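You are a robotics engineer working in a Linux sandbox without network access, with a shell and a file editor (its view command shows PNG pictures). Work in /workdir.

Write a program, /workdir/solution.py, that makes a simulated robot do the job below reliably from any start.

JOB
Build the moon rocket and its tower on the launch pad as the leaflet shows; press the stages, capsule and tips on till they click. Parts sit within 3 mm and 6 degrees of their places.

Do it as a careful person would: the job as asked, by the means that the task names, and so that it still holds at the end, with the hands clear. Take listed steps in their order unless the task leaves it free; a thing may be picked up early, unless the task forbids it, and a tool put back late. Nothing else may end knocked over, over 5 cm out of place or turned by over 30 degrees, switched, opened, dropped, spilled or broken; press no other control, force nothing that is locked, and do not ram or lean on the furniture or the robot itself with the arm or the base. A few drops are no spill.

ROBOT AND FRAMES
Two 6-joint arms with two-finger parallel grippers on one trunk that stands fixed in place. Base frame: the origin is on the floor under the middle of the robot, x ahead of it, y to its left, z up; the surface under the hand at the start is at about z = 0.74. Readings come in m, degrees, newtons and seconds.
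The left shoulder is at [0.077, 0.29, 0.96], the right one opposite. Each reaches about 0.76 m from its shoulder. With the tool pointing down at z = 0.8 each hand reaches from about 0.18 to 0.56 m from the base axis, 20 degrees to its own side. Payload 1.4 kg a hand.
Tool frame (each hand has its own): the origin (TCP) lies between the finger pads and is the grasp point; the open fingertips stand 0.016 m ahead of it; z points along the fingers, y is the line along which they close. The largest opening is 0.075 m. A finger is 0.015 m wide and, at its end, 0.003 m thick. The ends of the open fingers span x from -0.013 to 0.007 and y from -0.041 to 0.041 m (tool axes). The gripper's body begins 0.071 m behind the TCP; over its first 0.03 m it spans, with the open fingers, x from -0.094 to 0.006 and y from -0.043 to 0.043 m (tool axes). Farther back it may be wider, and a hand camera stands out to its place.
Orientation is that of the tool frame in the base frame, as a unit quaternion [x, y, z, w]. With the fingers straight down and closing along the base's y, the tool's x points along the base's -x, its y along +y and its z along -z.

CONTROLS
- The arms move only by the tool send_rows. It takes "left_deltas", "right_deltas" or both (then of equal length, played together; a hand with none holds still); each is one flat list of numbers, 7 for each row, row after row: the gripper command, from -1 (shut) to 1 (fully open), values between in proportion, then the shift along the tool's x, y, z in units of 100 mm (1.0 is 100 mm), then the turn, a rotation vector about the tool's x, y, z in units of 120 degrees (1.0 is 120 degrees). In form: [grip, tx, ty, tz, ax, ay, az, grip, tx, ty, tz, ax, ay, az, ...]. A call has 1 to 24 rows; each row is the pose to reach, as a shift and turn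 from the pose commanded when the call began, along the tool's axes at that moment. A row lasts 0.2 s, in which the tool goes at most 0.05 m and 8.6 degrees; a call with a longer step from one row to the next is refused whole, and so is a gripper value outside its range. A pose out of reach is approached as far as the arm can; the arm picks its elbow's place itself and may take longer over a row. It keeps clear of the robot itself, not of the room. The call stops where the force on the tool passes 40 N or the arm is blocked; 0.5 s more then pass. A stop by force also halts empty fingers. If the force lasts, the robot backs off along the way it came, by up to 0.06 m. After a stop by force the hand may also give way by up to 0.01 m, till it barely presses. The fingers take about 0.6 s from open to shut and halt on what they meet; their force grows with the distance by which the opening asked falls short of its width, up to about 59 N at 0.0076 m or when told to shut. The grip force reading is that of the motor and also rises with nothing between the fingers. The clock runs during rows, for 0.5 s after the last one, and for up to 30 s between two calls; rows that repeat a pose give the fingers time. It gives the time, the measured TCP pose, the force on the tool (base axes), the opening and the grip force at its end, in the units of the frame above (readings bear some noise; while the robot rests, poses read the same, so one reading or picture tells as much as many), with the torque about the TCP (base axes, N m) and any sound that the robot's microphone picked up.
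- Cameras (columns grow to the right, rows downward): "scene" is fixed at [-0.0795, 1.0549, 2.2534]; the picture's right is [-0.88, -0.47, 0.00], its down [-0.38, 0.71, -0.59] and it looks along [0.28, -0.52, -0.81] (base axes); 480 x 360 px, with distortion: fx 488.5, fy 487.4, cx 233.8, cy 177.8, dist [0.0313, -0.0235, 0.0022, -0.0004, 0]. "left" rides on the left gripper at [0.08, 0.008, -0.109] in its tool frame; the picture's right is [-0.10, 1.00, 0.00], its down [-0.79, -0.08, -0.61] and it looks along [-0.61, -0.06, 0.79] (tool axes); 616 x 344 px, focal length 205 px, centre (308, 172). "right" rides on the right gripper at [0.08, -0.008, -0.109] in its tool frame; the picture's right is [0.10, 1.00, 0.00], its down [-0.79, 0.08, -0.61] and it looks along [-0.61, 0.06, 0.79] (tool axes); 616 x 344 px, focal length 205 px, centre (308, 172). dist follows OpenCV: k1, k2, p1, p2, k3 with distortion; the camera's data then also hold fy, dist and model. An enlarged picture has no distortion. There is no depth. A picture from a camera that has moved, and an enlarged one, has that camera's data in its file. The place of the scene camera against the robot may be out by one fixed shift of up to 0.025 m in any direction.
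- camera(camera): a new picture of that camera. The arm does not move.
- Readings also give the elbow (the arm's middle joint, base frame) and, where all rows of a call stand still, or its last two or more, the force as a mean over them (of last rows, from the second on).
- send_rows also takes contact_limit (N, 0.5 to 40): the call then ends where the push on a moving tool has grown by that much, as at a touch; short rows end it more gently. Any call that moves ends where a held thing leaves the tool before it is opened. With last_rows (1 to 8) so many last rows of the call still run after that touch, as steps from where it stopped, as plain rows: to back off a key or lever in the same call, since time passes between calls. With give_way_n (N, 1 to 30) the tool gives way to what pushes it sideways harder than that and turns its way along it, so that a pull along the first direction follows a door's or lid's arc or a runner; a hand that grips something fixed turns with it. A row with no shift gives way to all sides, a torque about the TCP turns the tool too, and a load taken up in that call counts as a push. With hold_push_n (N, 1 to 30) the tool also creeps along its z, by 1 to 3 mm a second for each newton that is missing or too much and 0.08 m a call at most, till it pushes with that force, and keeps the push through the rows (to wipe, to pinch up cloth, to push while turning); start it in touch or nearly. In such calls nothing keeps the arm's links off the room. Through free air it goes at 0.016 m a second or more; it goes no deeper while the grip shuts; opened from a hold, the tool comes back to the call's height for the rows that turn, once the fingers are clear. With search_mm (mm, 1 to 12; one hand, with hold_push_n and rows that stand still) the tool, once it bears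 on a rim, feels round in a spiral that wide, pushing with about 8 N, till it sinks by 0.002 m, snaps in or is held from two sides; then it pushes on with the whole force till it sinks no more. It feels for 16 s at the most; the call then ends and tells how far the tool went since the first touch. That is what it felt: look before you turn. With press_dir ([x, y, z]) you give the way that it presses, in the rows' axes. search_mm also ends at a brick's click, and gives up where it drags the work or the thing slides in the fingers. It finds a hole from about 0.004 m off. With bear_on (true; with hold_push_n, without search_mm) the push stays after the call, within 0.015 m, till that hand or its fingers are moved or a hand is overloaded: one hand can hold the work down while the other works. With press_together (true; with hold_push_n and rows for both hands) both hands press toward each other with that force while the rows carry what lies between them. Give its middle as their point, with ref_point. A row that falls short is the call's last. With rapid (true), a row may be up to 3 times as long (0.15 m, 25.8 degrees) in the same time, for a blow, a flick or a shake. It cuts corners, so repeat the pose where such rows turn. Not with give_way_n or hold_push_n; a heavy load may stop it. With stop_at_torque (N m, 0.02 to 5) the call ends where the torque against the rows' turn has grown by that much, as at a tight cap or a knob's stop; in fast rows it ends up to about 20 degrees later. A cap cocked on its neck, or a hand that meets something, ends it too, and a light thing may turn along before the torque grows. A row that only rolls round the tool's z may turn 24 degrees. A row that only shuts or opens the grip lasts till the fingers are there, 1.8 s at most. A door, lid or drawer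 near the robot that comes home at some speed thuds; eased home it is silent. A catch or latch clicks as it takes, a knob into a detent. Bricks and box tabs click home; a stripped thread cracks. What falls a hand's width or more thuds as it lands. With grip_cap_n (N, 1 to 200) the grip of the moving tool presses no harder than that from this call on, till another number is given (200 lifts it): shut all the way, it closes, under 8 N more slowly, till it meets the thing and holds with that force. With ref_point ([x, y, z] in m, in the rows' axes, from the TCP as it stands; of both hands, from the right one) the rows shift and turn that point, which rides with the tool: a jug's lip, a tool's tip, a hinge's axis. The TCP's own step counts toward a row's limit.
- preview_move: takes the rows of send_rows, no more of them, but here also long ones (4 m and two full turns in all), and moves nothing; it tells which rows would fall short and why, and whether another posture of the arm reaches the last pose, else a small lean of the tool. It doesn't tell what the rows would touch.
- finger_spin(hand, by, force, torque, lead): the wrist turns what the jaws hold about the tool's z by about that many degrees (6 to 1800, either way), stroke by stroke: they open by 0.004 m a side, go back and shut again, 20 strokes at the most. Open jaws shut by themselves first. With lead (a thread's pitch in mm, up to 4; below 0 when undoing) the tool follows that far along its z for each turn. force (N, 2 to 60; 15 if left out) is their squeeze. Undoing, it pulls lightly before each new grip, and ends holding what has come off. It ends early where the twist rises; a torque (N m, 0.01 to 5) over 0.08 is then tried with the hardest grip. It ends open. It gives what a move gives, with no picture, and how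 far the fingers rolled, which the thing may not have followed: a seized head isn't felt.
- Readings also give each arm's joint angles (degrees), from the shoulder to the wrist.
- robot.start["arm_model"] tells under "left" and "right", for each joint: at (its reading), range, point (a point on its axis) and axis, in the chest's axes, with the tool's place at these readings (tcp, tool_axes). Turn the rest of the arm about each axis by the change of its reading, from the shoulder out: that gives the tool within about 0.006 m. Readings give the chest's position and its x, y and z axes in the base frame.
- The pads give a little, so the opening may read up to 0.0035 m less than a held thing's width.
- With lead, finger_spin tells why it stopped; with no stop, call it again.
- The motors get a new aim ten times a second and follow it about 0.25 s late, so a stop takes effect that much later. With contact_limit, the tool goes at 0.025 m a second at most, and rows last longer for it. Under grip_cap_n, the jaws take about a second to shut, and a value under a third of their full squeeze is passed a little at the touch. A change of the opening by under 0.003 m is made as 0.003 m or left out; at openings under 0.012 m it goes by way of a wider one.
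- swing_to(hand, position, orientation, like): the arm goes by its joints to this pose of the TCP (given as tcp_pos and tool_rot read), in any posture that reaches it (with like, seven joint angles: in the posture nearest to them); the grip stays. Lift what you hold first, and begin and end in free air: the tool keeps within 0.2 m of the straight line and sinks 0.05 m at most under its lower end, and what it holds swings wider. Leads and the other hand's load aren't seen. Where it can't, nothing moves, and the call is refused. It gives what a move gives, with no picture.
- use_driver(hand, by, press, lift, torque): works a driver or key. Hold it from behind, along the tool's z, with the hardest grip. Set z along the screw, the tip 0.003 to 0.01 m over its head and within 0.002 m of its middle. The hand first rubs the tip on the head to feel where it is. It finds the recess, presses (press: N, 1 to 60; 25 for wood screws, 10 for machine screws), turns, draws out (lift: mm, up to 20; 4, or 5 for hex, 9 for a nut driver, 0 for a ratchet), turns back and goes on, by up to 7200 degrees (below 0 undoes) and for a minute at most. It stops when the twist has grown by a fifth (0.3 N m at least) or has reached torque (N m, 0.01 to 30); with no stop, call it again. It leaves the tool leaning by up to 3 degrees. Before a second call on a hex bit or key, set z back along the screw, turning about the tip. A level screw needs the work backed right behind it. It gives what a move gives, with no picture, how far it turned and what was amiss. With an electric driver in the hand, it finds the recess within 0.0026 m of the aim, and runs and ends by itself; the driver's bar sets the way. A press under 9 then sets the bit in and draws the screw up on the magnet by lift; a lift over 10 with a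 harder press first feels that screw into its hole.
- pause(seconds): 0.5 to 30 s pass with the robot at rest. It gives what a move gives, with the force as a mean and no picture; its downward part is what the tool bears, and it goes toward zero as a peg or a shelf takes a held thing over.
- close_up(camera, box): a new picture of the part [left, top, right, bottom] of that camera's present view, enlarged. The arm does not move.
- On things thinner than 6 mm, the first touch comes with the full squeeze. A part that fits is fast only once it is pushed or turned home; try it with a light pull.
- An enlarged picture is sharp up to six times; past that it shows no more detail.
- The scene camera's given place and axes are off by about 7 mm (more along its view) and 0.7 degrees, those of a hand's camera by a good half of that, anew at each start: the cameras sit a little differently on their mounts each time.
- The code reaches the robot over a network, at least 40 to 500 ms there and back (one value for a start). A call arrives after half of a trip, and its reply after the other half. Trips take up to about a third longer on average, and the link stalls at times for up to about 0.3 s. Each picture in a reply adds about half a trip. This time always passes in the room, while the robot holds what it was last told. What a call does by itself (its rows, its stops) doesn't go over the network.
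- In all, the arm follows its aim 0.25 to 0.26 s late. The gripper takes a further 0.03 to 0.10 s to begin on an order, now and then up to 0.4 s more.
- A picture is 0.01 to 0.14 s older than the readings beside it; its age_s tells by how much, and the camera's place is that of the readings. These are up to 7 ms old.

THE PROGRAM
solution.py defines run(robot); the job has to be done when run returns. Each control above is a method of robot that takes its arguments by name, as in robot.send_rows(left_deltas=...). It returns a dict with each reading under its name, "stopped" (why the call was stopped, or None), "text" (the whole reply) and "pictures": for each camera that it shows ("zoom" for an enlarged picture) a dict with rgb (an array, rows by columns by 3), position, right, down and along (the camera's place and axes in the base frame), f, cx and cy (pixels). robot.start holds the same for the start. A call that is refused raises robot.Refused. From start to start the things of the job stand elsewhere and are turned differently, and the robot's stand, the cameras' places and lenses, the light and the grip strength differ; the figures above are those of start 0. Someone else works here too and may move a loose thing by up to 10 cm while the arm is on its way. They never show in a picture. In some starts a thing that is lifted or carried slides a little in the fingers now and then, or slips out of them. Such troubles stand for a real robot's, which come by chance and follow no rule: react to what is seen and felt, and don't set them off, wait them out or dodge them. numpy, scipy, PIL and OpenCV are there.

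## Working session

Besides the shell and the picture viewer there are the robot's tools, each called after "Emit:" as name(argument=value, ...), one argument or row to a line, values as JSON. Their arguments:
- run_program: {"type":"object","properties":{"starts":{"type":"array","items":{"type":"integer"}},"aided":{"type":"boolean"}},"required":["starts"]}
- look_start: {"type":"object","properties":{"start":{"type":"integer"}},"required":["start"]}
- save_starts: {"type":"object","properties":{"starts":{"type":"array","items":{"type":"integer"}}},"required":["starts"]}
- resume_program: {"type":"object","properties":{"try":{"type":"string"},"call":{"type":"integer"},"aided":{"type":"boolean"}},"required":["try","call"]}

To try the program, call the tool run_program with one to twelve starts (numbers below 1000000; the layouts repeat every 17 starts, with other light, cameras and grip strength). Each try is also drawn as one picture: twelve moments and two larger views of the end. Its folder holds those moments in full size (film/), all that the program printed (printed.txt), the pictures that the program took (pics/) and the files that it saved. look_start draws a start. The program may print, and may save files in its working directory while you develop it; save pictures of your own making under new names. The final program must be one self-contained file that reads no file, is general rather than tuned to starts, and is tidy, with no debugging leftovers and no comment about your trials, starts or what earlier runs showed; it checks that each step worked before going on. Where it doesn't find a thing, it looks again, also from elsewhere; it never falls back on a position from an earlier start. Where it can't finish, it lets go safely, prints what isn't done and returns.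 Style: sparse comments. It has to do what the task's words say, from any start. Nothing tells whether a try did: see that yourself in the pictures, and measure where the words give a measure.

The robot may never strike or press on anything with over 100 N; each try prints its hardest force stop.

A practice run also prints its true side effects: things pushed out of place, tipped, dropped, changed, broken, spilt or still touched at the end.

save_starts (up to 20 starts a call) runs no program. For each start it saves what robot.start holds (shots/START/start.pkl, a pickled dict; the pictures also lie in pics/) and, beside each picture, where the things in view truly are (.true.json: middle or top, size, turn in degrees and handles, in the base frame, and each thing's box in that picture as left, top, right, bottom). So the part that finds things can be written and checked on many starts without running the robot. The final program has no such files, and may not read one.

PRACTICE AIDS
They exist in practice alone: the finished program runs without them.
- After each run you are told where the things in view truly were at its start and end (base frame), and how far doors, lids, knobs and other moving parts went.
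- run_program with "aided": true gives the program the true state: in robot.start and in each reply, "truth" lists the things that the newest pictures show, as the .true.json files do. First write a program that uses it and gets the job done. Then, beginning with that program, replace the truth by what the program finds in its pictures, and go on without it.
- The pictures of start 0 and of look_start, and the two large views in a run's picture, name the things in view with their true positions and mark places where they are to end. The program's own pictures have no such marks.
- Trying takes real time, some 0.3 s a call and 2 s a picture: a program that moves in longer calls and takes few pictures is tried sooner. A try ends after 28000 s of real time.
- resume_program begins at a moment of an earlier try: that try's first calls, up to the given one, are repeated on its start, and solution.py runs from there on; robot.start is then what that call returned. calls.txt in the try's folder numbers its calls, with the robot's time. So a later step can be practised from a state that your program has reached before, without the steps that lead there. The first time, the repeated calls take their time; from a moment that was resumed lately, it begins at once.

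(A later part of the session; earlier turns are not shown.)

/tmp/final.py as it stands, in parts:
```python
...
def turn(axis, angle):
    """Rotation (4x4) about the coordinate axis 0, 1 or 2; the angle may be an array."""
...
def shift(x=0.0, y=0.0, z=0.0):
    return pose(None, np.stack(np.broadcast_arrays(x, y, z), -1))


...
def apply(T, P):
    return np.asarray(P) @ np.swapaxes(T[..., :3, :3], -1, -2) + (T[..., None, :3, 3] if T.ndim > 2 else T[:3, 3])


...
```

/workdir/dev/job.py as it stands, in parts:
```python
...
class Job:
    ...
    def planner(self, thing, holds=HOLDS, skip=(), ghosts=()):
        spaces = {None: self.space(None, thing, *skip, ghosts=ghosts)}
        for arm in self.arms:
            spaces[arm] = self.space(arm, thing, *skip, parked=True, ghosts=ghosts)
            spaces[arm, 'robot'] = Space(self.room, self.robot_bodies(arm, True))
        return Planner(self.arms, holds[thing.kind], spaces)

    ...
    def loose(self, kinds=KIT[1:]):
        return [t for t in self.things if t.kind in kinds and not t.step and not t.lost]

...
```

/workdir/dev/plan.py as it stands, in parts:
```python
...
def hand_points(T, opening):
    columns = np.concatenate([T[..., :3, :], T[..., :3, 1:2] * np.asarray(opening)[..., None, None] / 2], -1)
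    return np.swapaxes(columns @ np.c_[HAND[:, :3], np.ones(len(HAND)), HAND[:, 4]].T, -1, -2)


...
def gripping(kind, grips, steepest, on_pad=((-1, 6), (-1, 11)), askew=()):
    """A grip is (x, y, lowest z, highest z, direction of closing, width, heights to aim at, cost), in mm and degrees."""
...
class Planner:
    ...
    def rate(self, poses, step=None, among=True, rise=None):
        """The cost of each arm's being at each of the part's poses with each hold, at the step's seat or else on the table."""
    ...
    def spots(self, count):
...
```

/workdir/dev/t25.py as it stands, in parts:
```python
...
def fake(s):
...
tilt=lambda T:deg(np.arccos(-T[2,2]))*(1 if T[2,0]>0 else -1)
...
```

```bash
cd /workdir/dev; cat > t58.py <<'E'
from t25 import *
np.set_printoptions(precision=1)
T=FIN.rests[1]@turn(2,rad(-2.4)); T=shift(z=-apply(T,FIN.shape.points)[:,2].min())@T
for pad in ((4,14.5),(4.5,15),(5,15.5)):
  Hs=gripping(FIN, [(0, 0, 18, 22.7, c, 52, (20.3,), 2) for c in (90,270)], 90, (pad,))
  for H in Hs.H:
    if (T@H)[2,2]<-0.25:
      out=[]
      for S in (T,np.eye(4)):
        P=hand_points(S@H,0.054); z=P[:,2]-HAND[:,3]; k=np.argmin(z); out.append('%4.0f: %5.1f at %s tip %.1f'%(tilt(S@H),z[k]*1000,HAND[k,:3]*1000,z[HAND[:,2]>0.01].min()*1000))
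      if 30<abs(tilt(T@H))<62: print(pad,*out,sep=' | ')
E
python3 t58.py
```

```text
(4, 14.5) |   30:  -6.8 at [-7.9  1.4 16. ] tip -6.8 |  -60:   0.7 at [  91.  -14. -137.] tip 17.6
(4, 14.5) |   38:  -8.0 at [-7.9  1.4 16. ] tip -8.0 |  -52:  17.5 at [ 4.5 -1.4 16. ] tip 17.5
(4, 14.5) |   45: -22.4 at [-88.8   6.2 -53. ] tip -9.0 |  -45:  17.4 at [ 4.5 -1.4 16. ] tip 17.4
(4, 14.5) |   53: -37.0 at [-88.8   6.2 -53. ] tip -10.2 |  -38:  17.3 at [ 4.5 -1.4 16. ] tip 17.3
(4, 14.5) |   60: -51.1 at [-88.8   6.2 -53. ] tip -11.5 |  -30:  17.3 at [ 4.5 -1.4 16. ] tip 17.3
(4, 14.5) |  -60: -17.1 at [  91.  -14. -137.] tip -0.8 |   30:  11.6 at [-7.9 -1.4 16. ] tip 11.6
(4, 14.5) |  -53:  -0.9 at [ 4.5 -1.4 16. ] tip -0.9 |   38:  10.4 at [-7.9 -1.4 16. ] tip 10.4
(4, 14.5) |  -45:  -1.0 at [ 4.5 -1.4 16. ] tip -1.0 |   45:  -3.8 at [-88.8  -6.2 -53. ] tip 9.4
(4, 14.5) |  -38:  -1.1 at [ 4.5 -1.4 16. ] tip -1.1 |   52: -18.4 at [-88.8  -6.2 -53. ] tip 8.2
(4, 14.5) |  -30:  -1.1 at [ 4.5 -1.4 16. ] tip -1.1 |   60: -32.5 at [-88.8  -6.2 -53. ] tip 6.9
(4.5, 15) |   30:  -6.6 at [-7.9  1.4 16. ] tip -6.6 |  -60:   1.4 at [  91.  -14. -137.] tip 18.3
(4.5, 15) |   38:  -7.9 at [-7.9  1.4 16. ] tip -7.9 |  -52:  18.2 at [ 4.5 -1.4 16. ] tip 18.2
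(4.5, 15) |   45: -22.4 at [-88.8   6.2 -53. ] tip -9.0 |  -45:  18.1 at [ 4.5 -1.4 16. ] tip 18.1
(4.5, 15) |   53: -37.1 at [-88.8   6.2 -53. ] tip -10.3 |  -38:  18.0 at [ 4.5 -1.4 16. ] tip 18.0
(4.5, 15) |   60: -51.3 at [-88.8   6.2 -53. ] tip -11.7 |  -30:  18.0 at [ 4.5 -1.4 16. ] tip 18.0
(4.5, 15) |  -60: -16.4 at [  91.  -14. -137.] tip -0.1 |   30:  11.8 at [-7.9 -1.4 16. ] tip 11.8
(4.5, 15) |  -53:  -0.2 at [ 4.5 -1.4 16. ] tip -0.2 |   38:  10.5 at [-7.9 -1.4 16. ] tip 10.5
(4.5, 15) |  -45:  -0.3 at [ 4.5 -1.4 16. ] tip -0.3 |   45:  -3.8 at [-88.8  -6.2 -53. ] tip 9.4
(4.5, 15) |  -38:  -0.4 at [ 4.5 -1.4 16. ] tip -0.4 |   52: -18.5 at [-88.8  -6.2 -53. ] tip 8.1
(4.5, 15) |  -30:  -0.4 at [ 4.5 -1.4 16. ] tip -0.4 |   60: -32.7 at [-88.8  -6.2 -53. ] tip 6.7
(5, 15.5) |   30:  -6.4 at [-7.9  1.4 16. ] tip -6.4 |  -60:   2.1 at [  91.  -14. -137.] tip 19.0
(5, 15.5) |   38:  -7.8 at [-7.9  1.4 16. ] tip -7.8 |  -52:  18.9 at [ 4.5 -1.4 16. ] tip 18.9
(5, 15.5) |   45: -22.4 at [-88.8   6.2 -53. ] tip -9.0 |  -45:  18.8 at [ 4.5 -1.4 16. ] tip 18.8
(5, 15.5) |   53: -37.2 at [-88.8   6.2 -53. ] tip -10.4 |  -38:  18.7 at [ 4.5 -1.4 16. ] tip 18.7
(5, 15.5) |   60: -51.4 at [-88.8   6.2 -53. ] tip -11.9 |  -30:  18.6 at [ 4.5 -1.4 16. ] tip 18.6
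```

```bash
cd /workdir/dev; cat > t59.py <<'E'
from t25 import *
np.set_printoptions(precision=1)
job=fake(3); t=job.loose([FIN])[0]; pl=job.planner(t); sp=pl.spots(8); Hs=HOLDS[FIN]; wide=Hs.width>0.01
for yaw in range(0,360,30):
    T=turn(2,rad(yaw))@FIN.rests[1]@turn(2,rad(-2.4)); T=shift(*sp[0])@shift(z=-apply(T,FIN.shape.points)[:,2].min())@T
    c=pl.rate(T[None]).reshape(2,-1)
    print(yaw,[('LR'[a],round(tilt(T@Hs.H[j])),round(c[a,j],1)) for a,j in zip(*np.nonzero(np.isfinite(c)))][:12])
print(sp[0])
E
python3 t59.py | sed 's/np.float64//g'
```

```text
0 []
30 []
60 [('L', -45, (9.8)), ('L', -38, (15.2))]
90 [('L', -45, (9.2)), ('L', -38, (9.3))]
120 [('L', -53, (9.3)), ('L', -45, (9.3)), ('L', -38, (9.3)), ('R', -45, (9.5)), ('R', -38, (9.6))]
150 [('L', -45, (10.0)), ('L', -38, (9.9))]
180 []
210 []
240 []
270 [('R', -53, (9.5)), ('R', -45, (9.4)), ('R', -38, (9.4))]
300 []
330 []
((0.33999999999999997), (-0.21999999999999997), 0.748)
```

```bash
cd /workdir/dev; ls; cat cfg.json; wc -l kin.py vis.py shapes.py parts.py room.py find.py arm.py plan.py job.py; cat plan.py
```

```text
__pycache__
arm.py
build.py
cfg.json
devrun.py
dims.py
e50.py
e51.py
e52.py
e53.py
e_.py
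ed.py
final_v1.py
find.py
fitdims.py
geo.pkl
geo.py
grid006.pkl
job.py
k107.pkl
kin.py
old
old2
old3
old4
old5
old6
old7
old8
parts.py
plan.py
poses.pkl
rob.py
room.py
seg.py
shapes.py
smoke.py
sol_crush.py
sol_dev.py
sol_exp.py
sol_poke.py
sol_probe.py
t1.py
t10.py
t11.py
t12.py
t13.py
t14.py
t15.py
t16.py
t17.py
t18.py
t19.py
t2.py
t20.py
t21.py
t22.py
t23.py
t24.py
t25.py
t26.py
t27.py
t28.py
t29.py
t3.py
t30.py
t31.py
t32.py
t33.py
t34.py
t35.py
t36.py
t37.py
t38.py
t4.py
t40.py
t41.py
t42.py
t43.py
t44.py
t5.py
t50.py
t51.py
t52.py
t53.py
t54.py
t55.py
t56.py
t57.py
t58.py
t59.py
t6.py
t7.py
t8.py
t9.py
tools.py
tr.sh
vis.py
{"keep":["launch tower"],"soft":1}
   214 kin.py
   155 vis.py
   242 shapes.py
   113 parts.py
   109 room.py
   254 find.py
   237 arm.py
   304 plan.py
   552 job.py
  2180 total
from find import *
from arm import *

TRUNK = Shape().box(-200, 140, -420, 420, 0, 950, False).done()
BACK, LIFT = 0.05, 0.018
HOP = 1.0


def hand_spheres():
    """Rows of x, y, z and radius in the tool's frame, and the side to which the opening moves the sphere."""
    rows = []
    for z in (16, 12.5, 9, 5, 1, -3, -8, -13, -19, -26, -34, -43, -53, -62):
        thick = np.interp(z, (-55, -12.5, 16), (25.5, 7.7, 2.9)) / 2
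        far = np.interp(z, (-52, -45, -35, -25, -15, -5, 5, 17.5), (-95, -80, -61, -48, -37, -28, -19, -8))
        for t in np.linspace(0, 1, 4 if z > 10 else 6):
            r = max(1.45, thick * (1 - 0.5 * t))
            rows += [((6 - r) * (1 - t) + (far + r) * t, side * r, z, r, side / MM) for side in (-1, 1)]
    rows += [(x, y, -79, 15, 0) for x in np.linspace(-83, -5, 5) for y in np.linspace(-32, 32, 4)]
    rows += [(-44, 0, z, 36, 0) for z in range(-110, -200, -28)] + [(x, 0, -125, 15, 0) for x in (0, 20, 40, 60)]
    return np.array(rows + [(x, y, z, 20, 0) for x, z in ((80, -119), (91, -137)) for y in (-14, 14)]) * MM


HAND = hand_spheres()
LIMB_RADII = np.array([50, 42, 42, 42, 42, 47, 35, 35, 35, 35, 35]) * MM


def hand_points(T, opening):
    columns = np.concatenate([T[..., :3, :], T[..., :3, 1:2] * np.asarray(opening)[..., None, None] / 2], -1)
    return np.swapaxes(columns @ np.c_[HAND[:, :3], np.ones(len(HAND)), HAND[:, 4]].T, -1, -2)


def limb_points(arm, q):
    """Centres of spheres along the forearm and the wrist."""
    F = arm.cal.base() @ np.stack(frames(arm.hand, q + arm.cal.p[6:12])[2:5:2])
    forearm = [(0, 0, 0)] + [(-FORE_OFF, 0, z) for z in np.linspace(0.04, FORE, 5)]
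    return np.concatenate([apply(F[0], forearm), apply(F[1], np.outer(np.linspace(-0.07, 0.07, 5), EX))], -2)


class Space:
    """The room and the bodies in it, as obstacles."""

    def __init__(self, room, bodies):
        self.room = room
        self.bodies = [(shape, inv(T), P.min(0), P.max(0)) for shape, T in bodies for P in [apply(T, shape.points)]]

    def clearance(self, P, radii, most=0.02, floor=2.5):
        """The least distance of each set of spheres; that from the floor counts so many times, or not at all."""
        radii = radii + np.zeros(P.shape[1])
        lows, highs = P - radii[:, None] - most, P + radii[:, None] + most
        d = np.minimum((P[..., 2] - self.room.floor(P, 0.003) - radii) * floor, most) if floor else np.full(P.shape[:2], most)
        lowest, highest = lows.min((0, 1), initial=9), highs.max((0, 1), initial=-9)
        for shape, back, low, high in self.bodies:
            if (lowest < high).all() and (highest > low).all():
                near = lows[..., 2] < high[2]
                for k in (0, 1):
                    near &= (lows[..., k] < high[k]) & (highs[..., k] > low[k])
                i, j = np.divmod(np.flatnonzero(near), len(radii))
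                if len(i):
                    d[i, j] = np.minimum(d[i, j], shape.distance(apply(back, P[i, j])) - radii[j])
        return d.min(-1)

    def hand(self, T, opening, **options):
        opening = np.broadcast_to(opening, len(T))
        return np.concatenate([self.clearance(hand_points(T[k:k + 200], opening[k:k + 200]), HAND[:, 3], **options)
                               for k in range(0, len(T) + 1, 200)])

    def along(self, arm, qs):
        """Clearance of the whole arm and of what it holds, at each set of joint angles."""
        T, options = arm.tool(qs), dict(most=0.03, floor=1)
        d = np.minimum(self.hand(T, max(arm.opening, arm.width), **options), self.clearance(limb_points(arm, qs), LIMB_RADII, **options))
        if arm.held:
            d = np.minimum(d, self.clearance(apply(T @ arm.hold, arm.held.kind.skin), 0.0, **options))
        return d

    def route(self, arm, goal):
        """Joint angles to pass on a free way to the goal; None if there is none."""
        ends, rng = np.array([arm.q, goal]), np.random.default_rng(1)
        T = arm.tool(ends)
        tight = self.along(arm, ends) - 0.001
        vias = [[q] for q in ends]
        for q, Te, out in zip(ends, T, vias):
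            for height in (0.04, 0.09, 0.16):
                out += [arm.joints(shift(z=height) @ Te), arm.joints(shift(z=height / 2) @ Te @ shift(z=-height / 2))]
            out += [q + (rad([0, -10, 90, 70, 0, 0]) - q) * (0, k, k, k, k, 0) for k in (0.3, 0.6, 1)]
            out += [q + rng.normal(rad([0, -12, -8, 0, 0, 0]), rad([15, 10, 12, 15, 15, 25])) for _ in range(8)]
        known = {}

        def slack(a, b):
            if (id(a), id(b)) not in known:
                qs = np.linspace(a, b, int(np.abs(b - a).max() / rad(2.5)) + 2)
                apart = norm(arm.tool(qs)[:, None, :3, 3] - T[:, :3, 3], axis=2) + 0.05 * np.abs(qs[:, None] - ends).max(2)
                known[id(a), id(b)] = (self.along(arm, qs) - np.minimum((tight + 0.15 * apart).min(1), 0.025)).min()
            return known[id(a), id(b)]

        ways = [[vias[0][0], a, b, vias[1][0]] for a, b in product(*vias) if min(joint_room(a), joint_room(b)) >= 0]
        ways.sort(key=lambda way: norm(np.diff(way, axis=0) * (1, 1, 1, 0.6, 0.5, 0.4), axis=1).sum())
        for least in (0, -0.006):
            for way in ways:
                if all(slack(way[k], way[k + 1]) >= least for k in (0, 2, 1)):
                    return way[1:]
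        return None


class Holds:
    """Ways to hold a kind of part: poses of the tool in the part's frame, with the width and a cost for each."""

    def __init__(self, kind, found):
        self.kind, (self.H, self.width, self.cost) = kind, map(np.array, zip(*found))
        self.spins = turn(2, np.linspace(0, 2 * np.pi, kind.fold or 24, endpoint=False))

    def __add__(self, other):
        return Holds(self.kind, [hold for holds in (self, other) for hold in zip(holds.H, holds.width, holds.cost)])


def gripping(kind, grips, steepest, on_pad=((-1, 6), (-1, 11)), askew=()):
    """A grip is (x, y, lowest z, highest z, direction of closing, width, heights to aim at, cost), in mm and degrees."""
    found = []
    for x, y, low, high, closing, width, heights, cost in grips:
        line = np.array([(x, y, z) for z in np.arange(low + 0.25, high, 0.5)]) * MM
        for z, tilt, (across, depth) in product(heights, np.arange(-steepest, steepest + 1, 7.5), on_pad):
            H = shift(x * MM, y * MM, z * MM) @ turn(2, rad(closing - 90)) @ turn(1, rad(180 + tilt)) @ shift(-across * MM, 0, -depth * MM)
            u, _, w = apply(inv(H), line).T / MM
            touch = 0.5 * ((u > -8) & (u < 5.5) & (w > -10) & (w < 16)).sum()
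            if touch >= min(6, (high - low) / 2):
                found.append((H, width * MM, cost + 0.5 * np.exp((6 - touch) / 3) + 0.04 * max(0, depth - 9) * abs(np.sin(rad(tilt)))))
    for angle, side, tilt, (across, depth) in product(askew, (-1, 1), (0, 15, -15, 30, -30, 37.5, -37.5, -45, -52.5), on_pad[1:]):
        for A in turn(0, rad([side * angle, side * angle + 180])):
            P = kind.shape.points[np.abs(kind.shape.points[:, 0]) < 1e-6]
            along = P @ A[:3, 1]
            middle = (P[along < along.min() + 1e-4].mean(0) + P[along > along.max() - 1e-4].mean(0)) / 2
            H = shift(*middle) @ A @ turn(1, rad(90 + tilt)) @ shift(-across * MM, 0, -depth * MM)
            found.append((H, np.ptp(along), 0.5 + 0.04 * depth))

    def fits(H, width, _):
        P = hand_points(H @ shift(z=-np.array([0, 0.01, 0.025])), width + 0.001)
        return (kind.shape.distance(P) - HAND[:, 3] > 0.006 * (HAND[:, 4] == 0)).all()
    return Holds(kind, [hold for hold in found if fits(*hold)])


def bearing(kind, height, width, most_tilt, most_lean=0):
    """The fingertips stand on a ledge at either side of the part."""
    found = []
    for tilt, lean in product(*(np.arange(-most, most + 1, 7.5) for most in (most_tilt, most_lean))):
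        H = turn(0, rad(lean)) @ turn(1, rad(180 + tilt))
        ends = apply(H, [(-0.0066, 0, 0.016), (0.0054, 0, 0.016)])
        lowest = np.average(ends, 0, np.exp(-ends[:, 2] / 0.002))
        found.append((shift(*height * MM * EZ - lowest) @ H, width * MM, 0.6 * (tilt / min(most_tilt, 30)) ** 2))
    return Holds(kind, found)


HOLDS = {holds.kind: holds for holds in (
    gripping(TAIL, [(0, 0, 0, 48, c, 44, (28, 38), 0.001 * abs(c)) for c in (-50, -25, 0, 25, 50)], 90),
    gripping(FIN, [(0, y, 12, top, c, 4, (top - 18, top - 10), 0) for y, top in ((-2, 54), (6, 46), (14, 36)) for c in (0, 180)], 52.5)
    + gripping(FIN, [(0, 0, 18, 22.7, c, 52, (20.3,), 2) for c in (90, 270)], 52.5, ((4, 14.5),)),
    gripping(BOOSTER, [(0, 17, 12, 122, c, 25, (100, 112), 0) for c in (0, 180)] + [(0, 0, 12, 122, 90, 59, (35, 75, 95, 112), 0.15)]
             + [(0, 0, 12, 122, 90 + c, 25 + 34 * np.cos(rad(c)), (35, 70, 105), 0.5 + abs(c) / 40) for c in (-16, -8, 8, 16)], 90),
    gripping(FIRST, [(0, 0, 10, 84, 90, 44, (45, 62, 75), 0), (0, 0, 84, 108, 90, 24, (92, 99), 0.1)], 105),
    gripping(YOKE, [(0, 0, 0, 14, c, 44, (7, 9, 11), 0.005 * abs(c - 90)) for c in (75, 90, 105)], 52.5),
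    gripping(TIP, [(0, 0, 0, 14, 90, 25, (7, 9, 11), 0)], 157.5, ((-1, 6), (-1, 11), (-1, 13)), (67, 90)),
    gripping(SECOND, [(0, 0, 26, 46, 90, 35, (36, 40), 0), (0, 0, 0, 14, 90, 44, (7, 10), 0.15)], 157.5, askew=(65, 90)),
    gripping(CAPSULE, [(0, 0, 0, 11, 90, 35, (5.5, 7, 9), 0)], 157.5, ((-1, 6), (-1, 11), (1, 14)), (90,)),
    gripping(SPIKE, [(0, 0, 0, 16, 90, 15, (8, 11), 0)], 157.5, ((-1, 6), (-1, 11), (-1, 13), (2.5, 13), (-5, 13)), (75, 90)),
    gripping(TOWER, [(0, 0, 0, 170, 90, 22, (115, 140, 158), 0)], 90))}
LEDGES = {holds.kind: holds for holds in (
    bearing(FIRST, 84, 27, 45), bearing(TIP, 32, 8, 7.5, 22.5), bearing(SECOND, 46, 19, 45),
    bearing(CAPSULE, 27, 9.5, 45), bearing(SPIKE, 19.5, 10, 30, 15))}
LEANS = {TIP: (7, 14, 21), SPIKE: (4, 8), CAPSULE: (10, 20, 30), SECOND: (7, 14)}


class Planner:
    """Chooses the arm and hold that take a part to its seat, by way of free spots on the mat where needed."""

    def __init__(self, arms, holds, spaces):
        self.arms, self.kind, self.holds, self.spaces = arms, holds.kind, holds, spaces

    def rate(self, poses, step=None, among=True, rise=None):
        """The cost of each arm's being at each of the part's poses with each hold, at the step's seat or else on the table."""
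        holds, around = self.holds, self.spaces[None]
        rise, tight, press, care = (rise or step.rise, 0.0025, 0.3 * step.clicks, 1) if step else (LIFT, 0.004, 0, 0.4)
        cost = np.full((len(poses), len(self.arms), len(holds.H)), np.inf)
        level = poses[:, 2, :3] @ holds.H[:, :3, 1].T
        i, j = np.nonzero((poses[:, 2, :3] @ holds.H[:, :3, 2].T < -0.25) & (np.abs(level) < 0.55) & among)
        T = poses[i] @ holds.H[j]
        lowest = T[:, 2, :3] @ HAND[:, :3].T + T[:, 2, 3:] + np.outer(T[:, 2, 1] * holds.width[j] / 2, HAND[:, 4]) - HAND[:, 3]
        keep = lowest.min(1) > around.room.floor(poses[i, :3, 3], -0.03) - 0.002
        i, j, T = i[keep], j[keep], T[keep]
        q = np.array([arm.joints(T) for arm in self.arms])
        keep = (joint_room(q) > rad(5)).any(0)
        i, j, T, q, free = i[keep], j[keep], T[keep], q[:, keep], np.full(keep.sum(), 1.0)
        for up, back, widen in ((0, 0, 0.004), (0, 0, 0), (0, 0.015, 0.004), (0, 0.04, 0.004), (LIFT, 0, 0)):
            free = np.minimum(free, around.hand(shift(z=up) @ T @ shift(z=-back), holds.width[j] + widen))
            keep = free > -0.003
            i, j, T, q, free = i[keep], j[keep], T[keep], q[:, keep], free[keep]
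        for a, arm in enumerate(self.arms):
            room = leeway(arm.hand, np.array([q[a], arm.joints(T @ shift(z=-BACK)), arm.joints(shift(z=rise) @ T)])).min(0)
            k = np.nonzero(room > rad(4))[0]
            limbs = limb_points(arm, q[a, k])
            wide = np.minimum(self.spaces[arm].clearance(limbs, LIMB_RADII, floor=1),
                              self.spaces[arm, 'robot'].hand(T[k], holds.width[j[k]], floor=0))
            lever = norm(limbs[:, 5, :2] - poses[i[k], :2, 3], axis=1)
            foot = inv(holds.H[j[k]] @ arm.eye)[:, :3, 3]
            cramped = 1.5 * np.exp(-free[k] / tight) + 3 * (free[k] < 0.0003) + 3 * (free[k] < -0.0012)
            cramped += np.where(wide > 0.004, np.exp(-np.abs(wide) / 0.005), np.inf)
            strained = (1.2 + 0.8 * care) * np.exp((rad(36) - q[a, k, 2]) / rad(7)) + 0.8 * np.exp((rad(4) - room[k]) / rad(7))
            slanted = 2 * level[i[k], j[k]] ** 2 + 0.3 * (1 + T[k, 2, 2]) + press * (lever / 0.1) ** 2
            blind = 2 * care * np.maximum(0, T[k, 2, :3] @ arm.eye[:3, 2] + 0.4)
            blind += 1.5 * (foot[:, 1] < -0.76 * foot[:, 2]) * (step is not None and rise == step.rise)
            cost[i[k], a, j[k]] = cramped + strained + slanted + blind
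        return cost.reshape(len(poses), -1)

    def spots(self, count):
        space = self.spaces[None]
        P = lattice(space.room.low + 0.03, space.room.high - 0.025, 0.01, MAT_Z + 0.012).reshape(-1, 3)
        free = space.clearance(P[:, None], 0.0, 0.08, 0)
        between = np.mean([arm.cal.base()[:3, 3] + BASE[arm.hand] for arm in self.arms], 0) + 0.32 * EX
        worth = np.where(free > norm(self.kind.shape.high[:2]) * 0.75 + 0.014, free - 0.2 * norm((P - between)[:, :2], axis=1), -np.inf)
        out = []
        while len(out) < count and worth.max() > -np.inf:
            out.append((*P[np.argmax(worth), :2], MAT_Z))
            worth[norm(P - P[np.argmax(worth)], axis=1) < 0.045] = -np.inf
        return out

    def stopovers(self, spot, rest):
        """For each way to rest at the spot: the costs of picking up and of setting down, and the poses to set down."""
        kind, spins, upright = self.kind, self.holds.spins, rest[2, 2] > 0.99
        yaws = np.arange(0, 2 * np.pi / (kind.fold or 24) - 0.01 if upright else 6.28, rad(22.5 if upright else 30))
        states = shift(*spot) @ turn(2, yaws) @ rest
        free = self.spaces[None].clearance(apply(states, kind.skin) + EZ * 0.001, 0.0, floor=0)
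        out = []
        for state, room in zip(states[free > 0.008], free[free > 0.008]):
            poses = state @ spins
            pick = self.rate(poses) + np.exp(-room / 0.006)
            place = pick + upright * 10 * np.exp(-15 * (kind.shape.high - kind.shape.middle)[:2].min() / kind.shape.middle[2])
            for lean in LEANS.get(kind, ()) if upright else ():
                for side in (-1, 1):
                    tipped = turn(1, rad(side * lean))
                    leaning = shift(z=-apply(tipped, kind.shape.points)[:, 2].min()) @ state @ spins @ tipped
                    flat = (side * self.holds.H[:, 0, 2] > 0.7) & (place.min(0).reshape(len(self.arms), -1).min(0) > 1)
                    place = np.vstack([place, self.rate(leaning, among=flat) + 0.8 * (lean / LEANS[kind][-1]) ** 2])
                    poses = np.concatenate([poses, leaning])
            out.append((pick.min(0), place.min(0), poses[place.argmin(0)], state))
        return out

    def fees(self, shunned):
        """What it costs to take each hold with each arm; more where a move like it has failed."""
        fee = HOP + np.tile(self.holds.cost, (len(self.arms), 1))
        for move in shunned:
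            apart = norm(logr(move.H[:3, :3].T @ self.holds.H[:, :3, :3]), axis=1)
            fee[self.arms.index(move.arm)] += 1.2 * np.exp(-apart / rad(25))
        return fee.ravel()

    def visit(self, T, step, shunned=()):
        """The best way to get at a part that stays on its seat."""
        poses = T @ self.holds.spins
        cost = self.rate(poses, step, rise=0.004) + self.fees(shunned)
        k, a, j = np.unravel_index(np.argmin(cost), (len(poses), len(self.arms), len(self.holds.H)))
        return Move(self.arms[a], self.holds.H[j], self.holds.width[j], poses[k], None, None, cost.min()) if cost.min() < np.inf else None

    def turned(self, T):
        """All the poses in which the part looks the same."""
        lying = not self.kind.fold and abs(T[2, 2]) < 0.99
        return (frame_z(T[:3, 2], -EZ, T[:3, 3]) if lying else T) @ self.holds.spins

    def access(self, T, step=None):
        """What the best hold on the part costs where it is."""
        return (self.rate(self.turned(T), step) + self.fees(())).min()

    def plan(self, T, seat, step, shunned=(), taker=None):
        """The first move: arm, hold, the part's pose as it is taken and as it is left, and how it will rest.

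        With a taker, the planner for things as they stand now, the part is only put by for a later step."""
        kind, spins = self.kind, self.holds.spins
        fee, start, end = self.fees(shunned), (taker or self).rate(self.turned(T)), self.rate(seat @ spins, step)
        stops = [(np.full(len(fee), np.inf), end.min(0), (seat @ spins)[end.argmin(0)], None)]
        batches = [(spot, kind.rests[0]) for spot in self.spots(10)] + [(spot, rest) for rest in kind.rests[1:2] for spot in self.spots(4)]
        for k in range(len(batches) + 1):
            pick, place, onward = np.array([s[0] for s in stops]), np.array([s[1] for s in stops]), np.r_[0, [np.inf] * (len(stops) - 1)]
            for _ in range(3):
                onward[1:] = (pick + fee + (place + onward[:, None]).min(0)).min(1)[1:]
            onward[0] = np.inf if taker else 0
            total = start.min(0) + fee + (place + onward[:, None]).min(0)
            if k == len(batches) or total.min() < 2.1 + (0.9 + 0.1 * k) * (k > 2):
                break
            stops += self.stopovers(*batches[k])
        best = np.argmin(total)
        if np.isinf(total[best]):
            return None
        stop = stops[np.argmin(place[:, best] + onward)]
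        a, j = divmod(best, len(self.holds.H))
        taken = self.turned(T)[np.argmin(start[:, best])]
        return Move(self.arms[a], self.holds.H[j], self.holds.width[j], taken, stop[2][best], stop[3], total[best])

    def way_out(self, arm):
        """A move that leaves the part on the mat as it now sits in the fingers."""
        self.arms, self.holds = [arm], Holds(self.kind, [(inv(arm.hold), arm.width + 0.001, 0)])
        stops = [(place[0] + 0.7 * k + 3 * norm((state - arm.tool())[:2, 3]), end[0], state) for k, rest in enumerate(self.kind.rests[:2])
                 for spot in self.spots(5) for _, place, end, state in self.stopovers(spot, rest)]
        cost, end, state = min(stops, key=lambda s: s[0], default=(np.inf, None, None))
        return Move(arm, self.holds.H[0], arm.width, None, end, state, cost) if cost < np.inf else None


class Move:
    def __init__(self, arm, H, width, start, end, rest, cost):
        self.arm, self.H, self.width, self.start, self.end, self.rest, self.cost = arm, H, width, start, end, rest, cost
```

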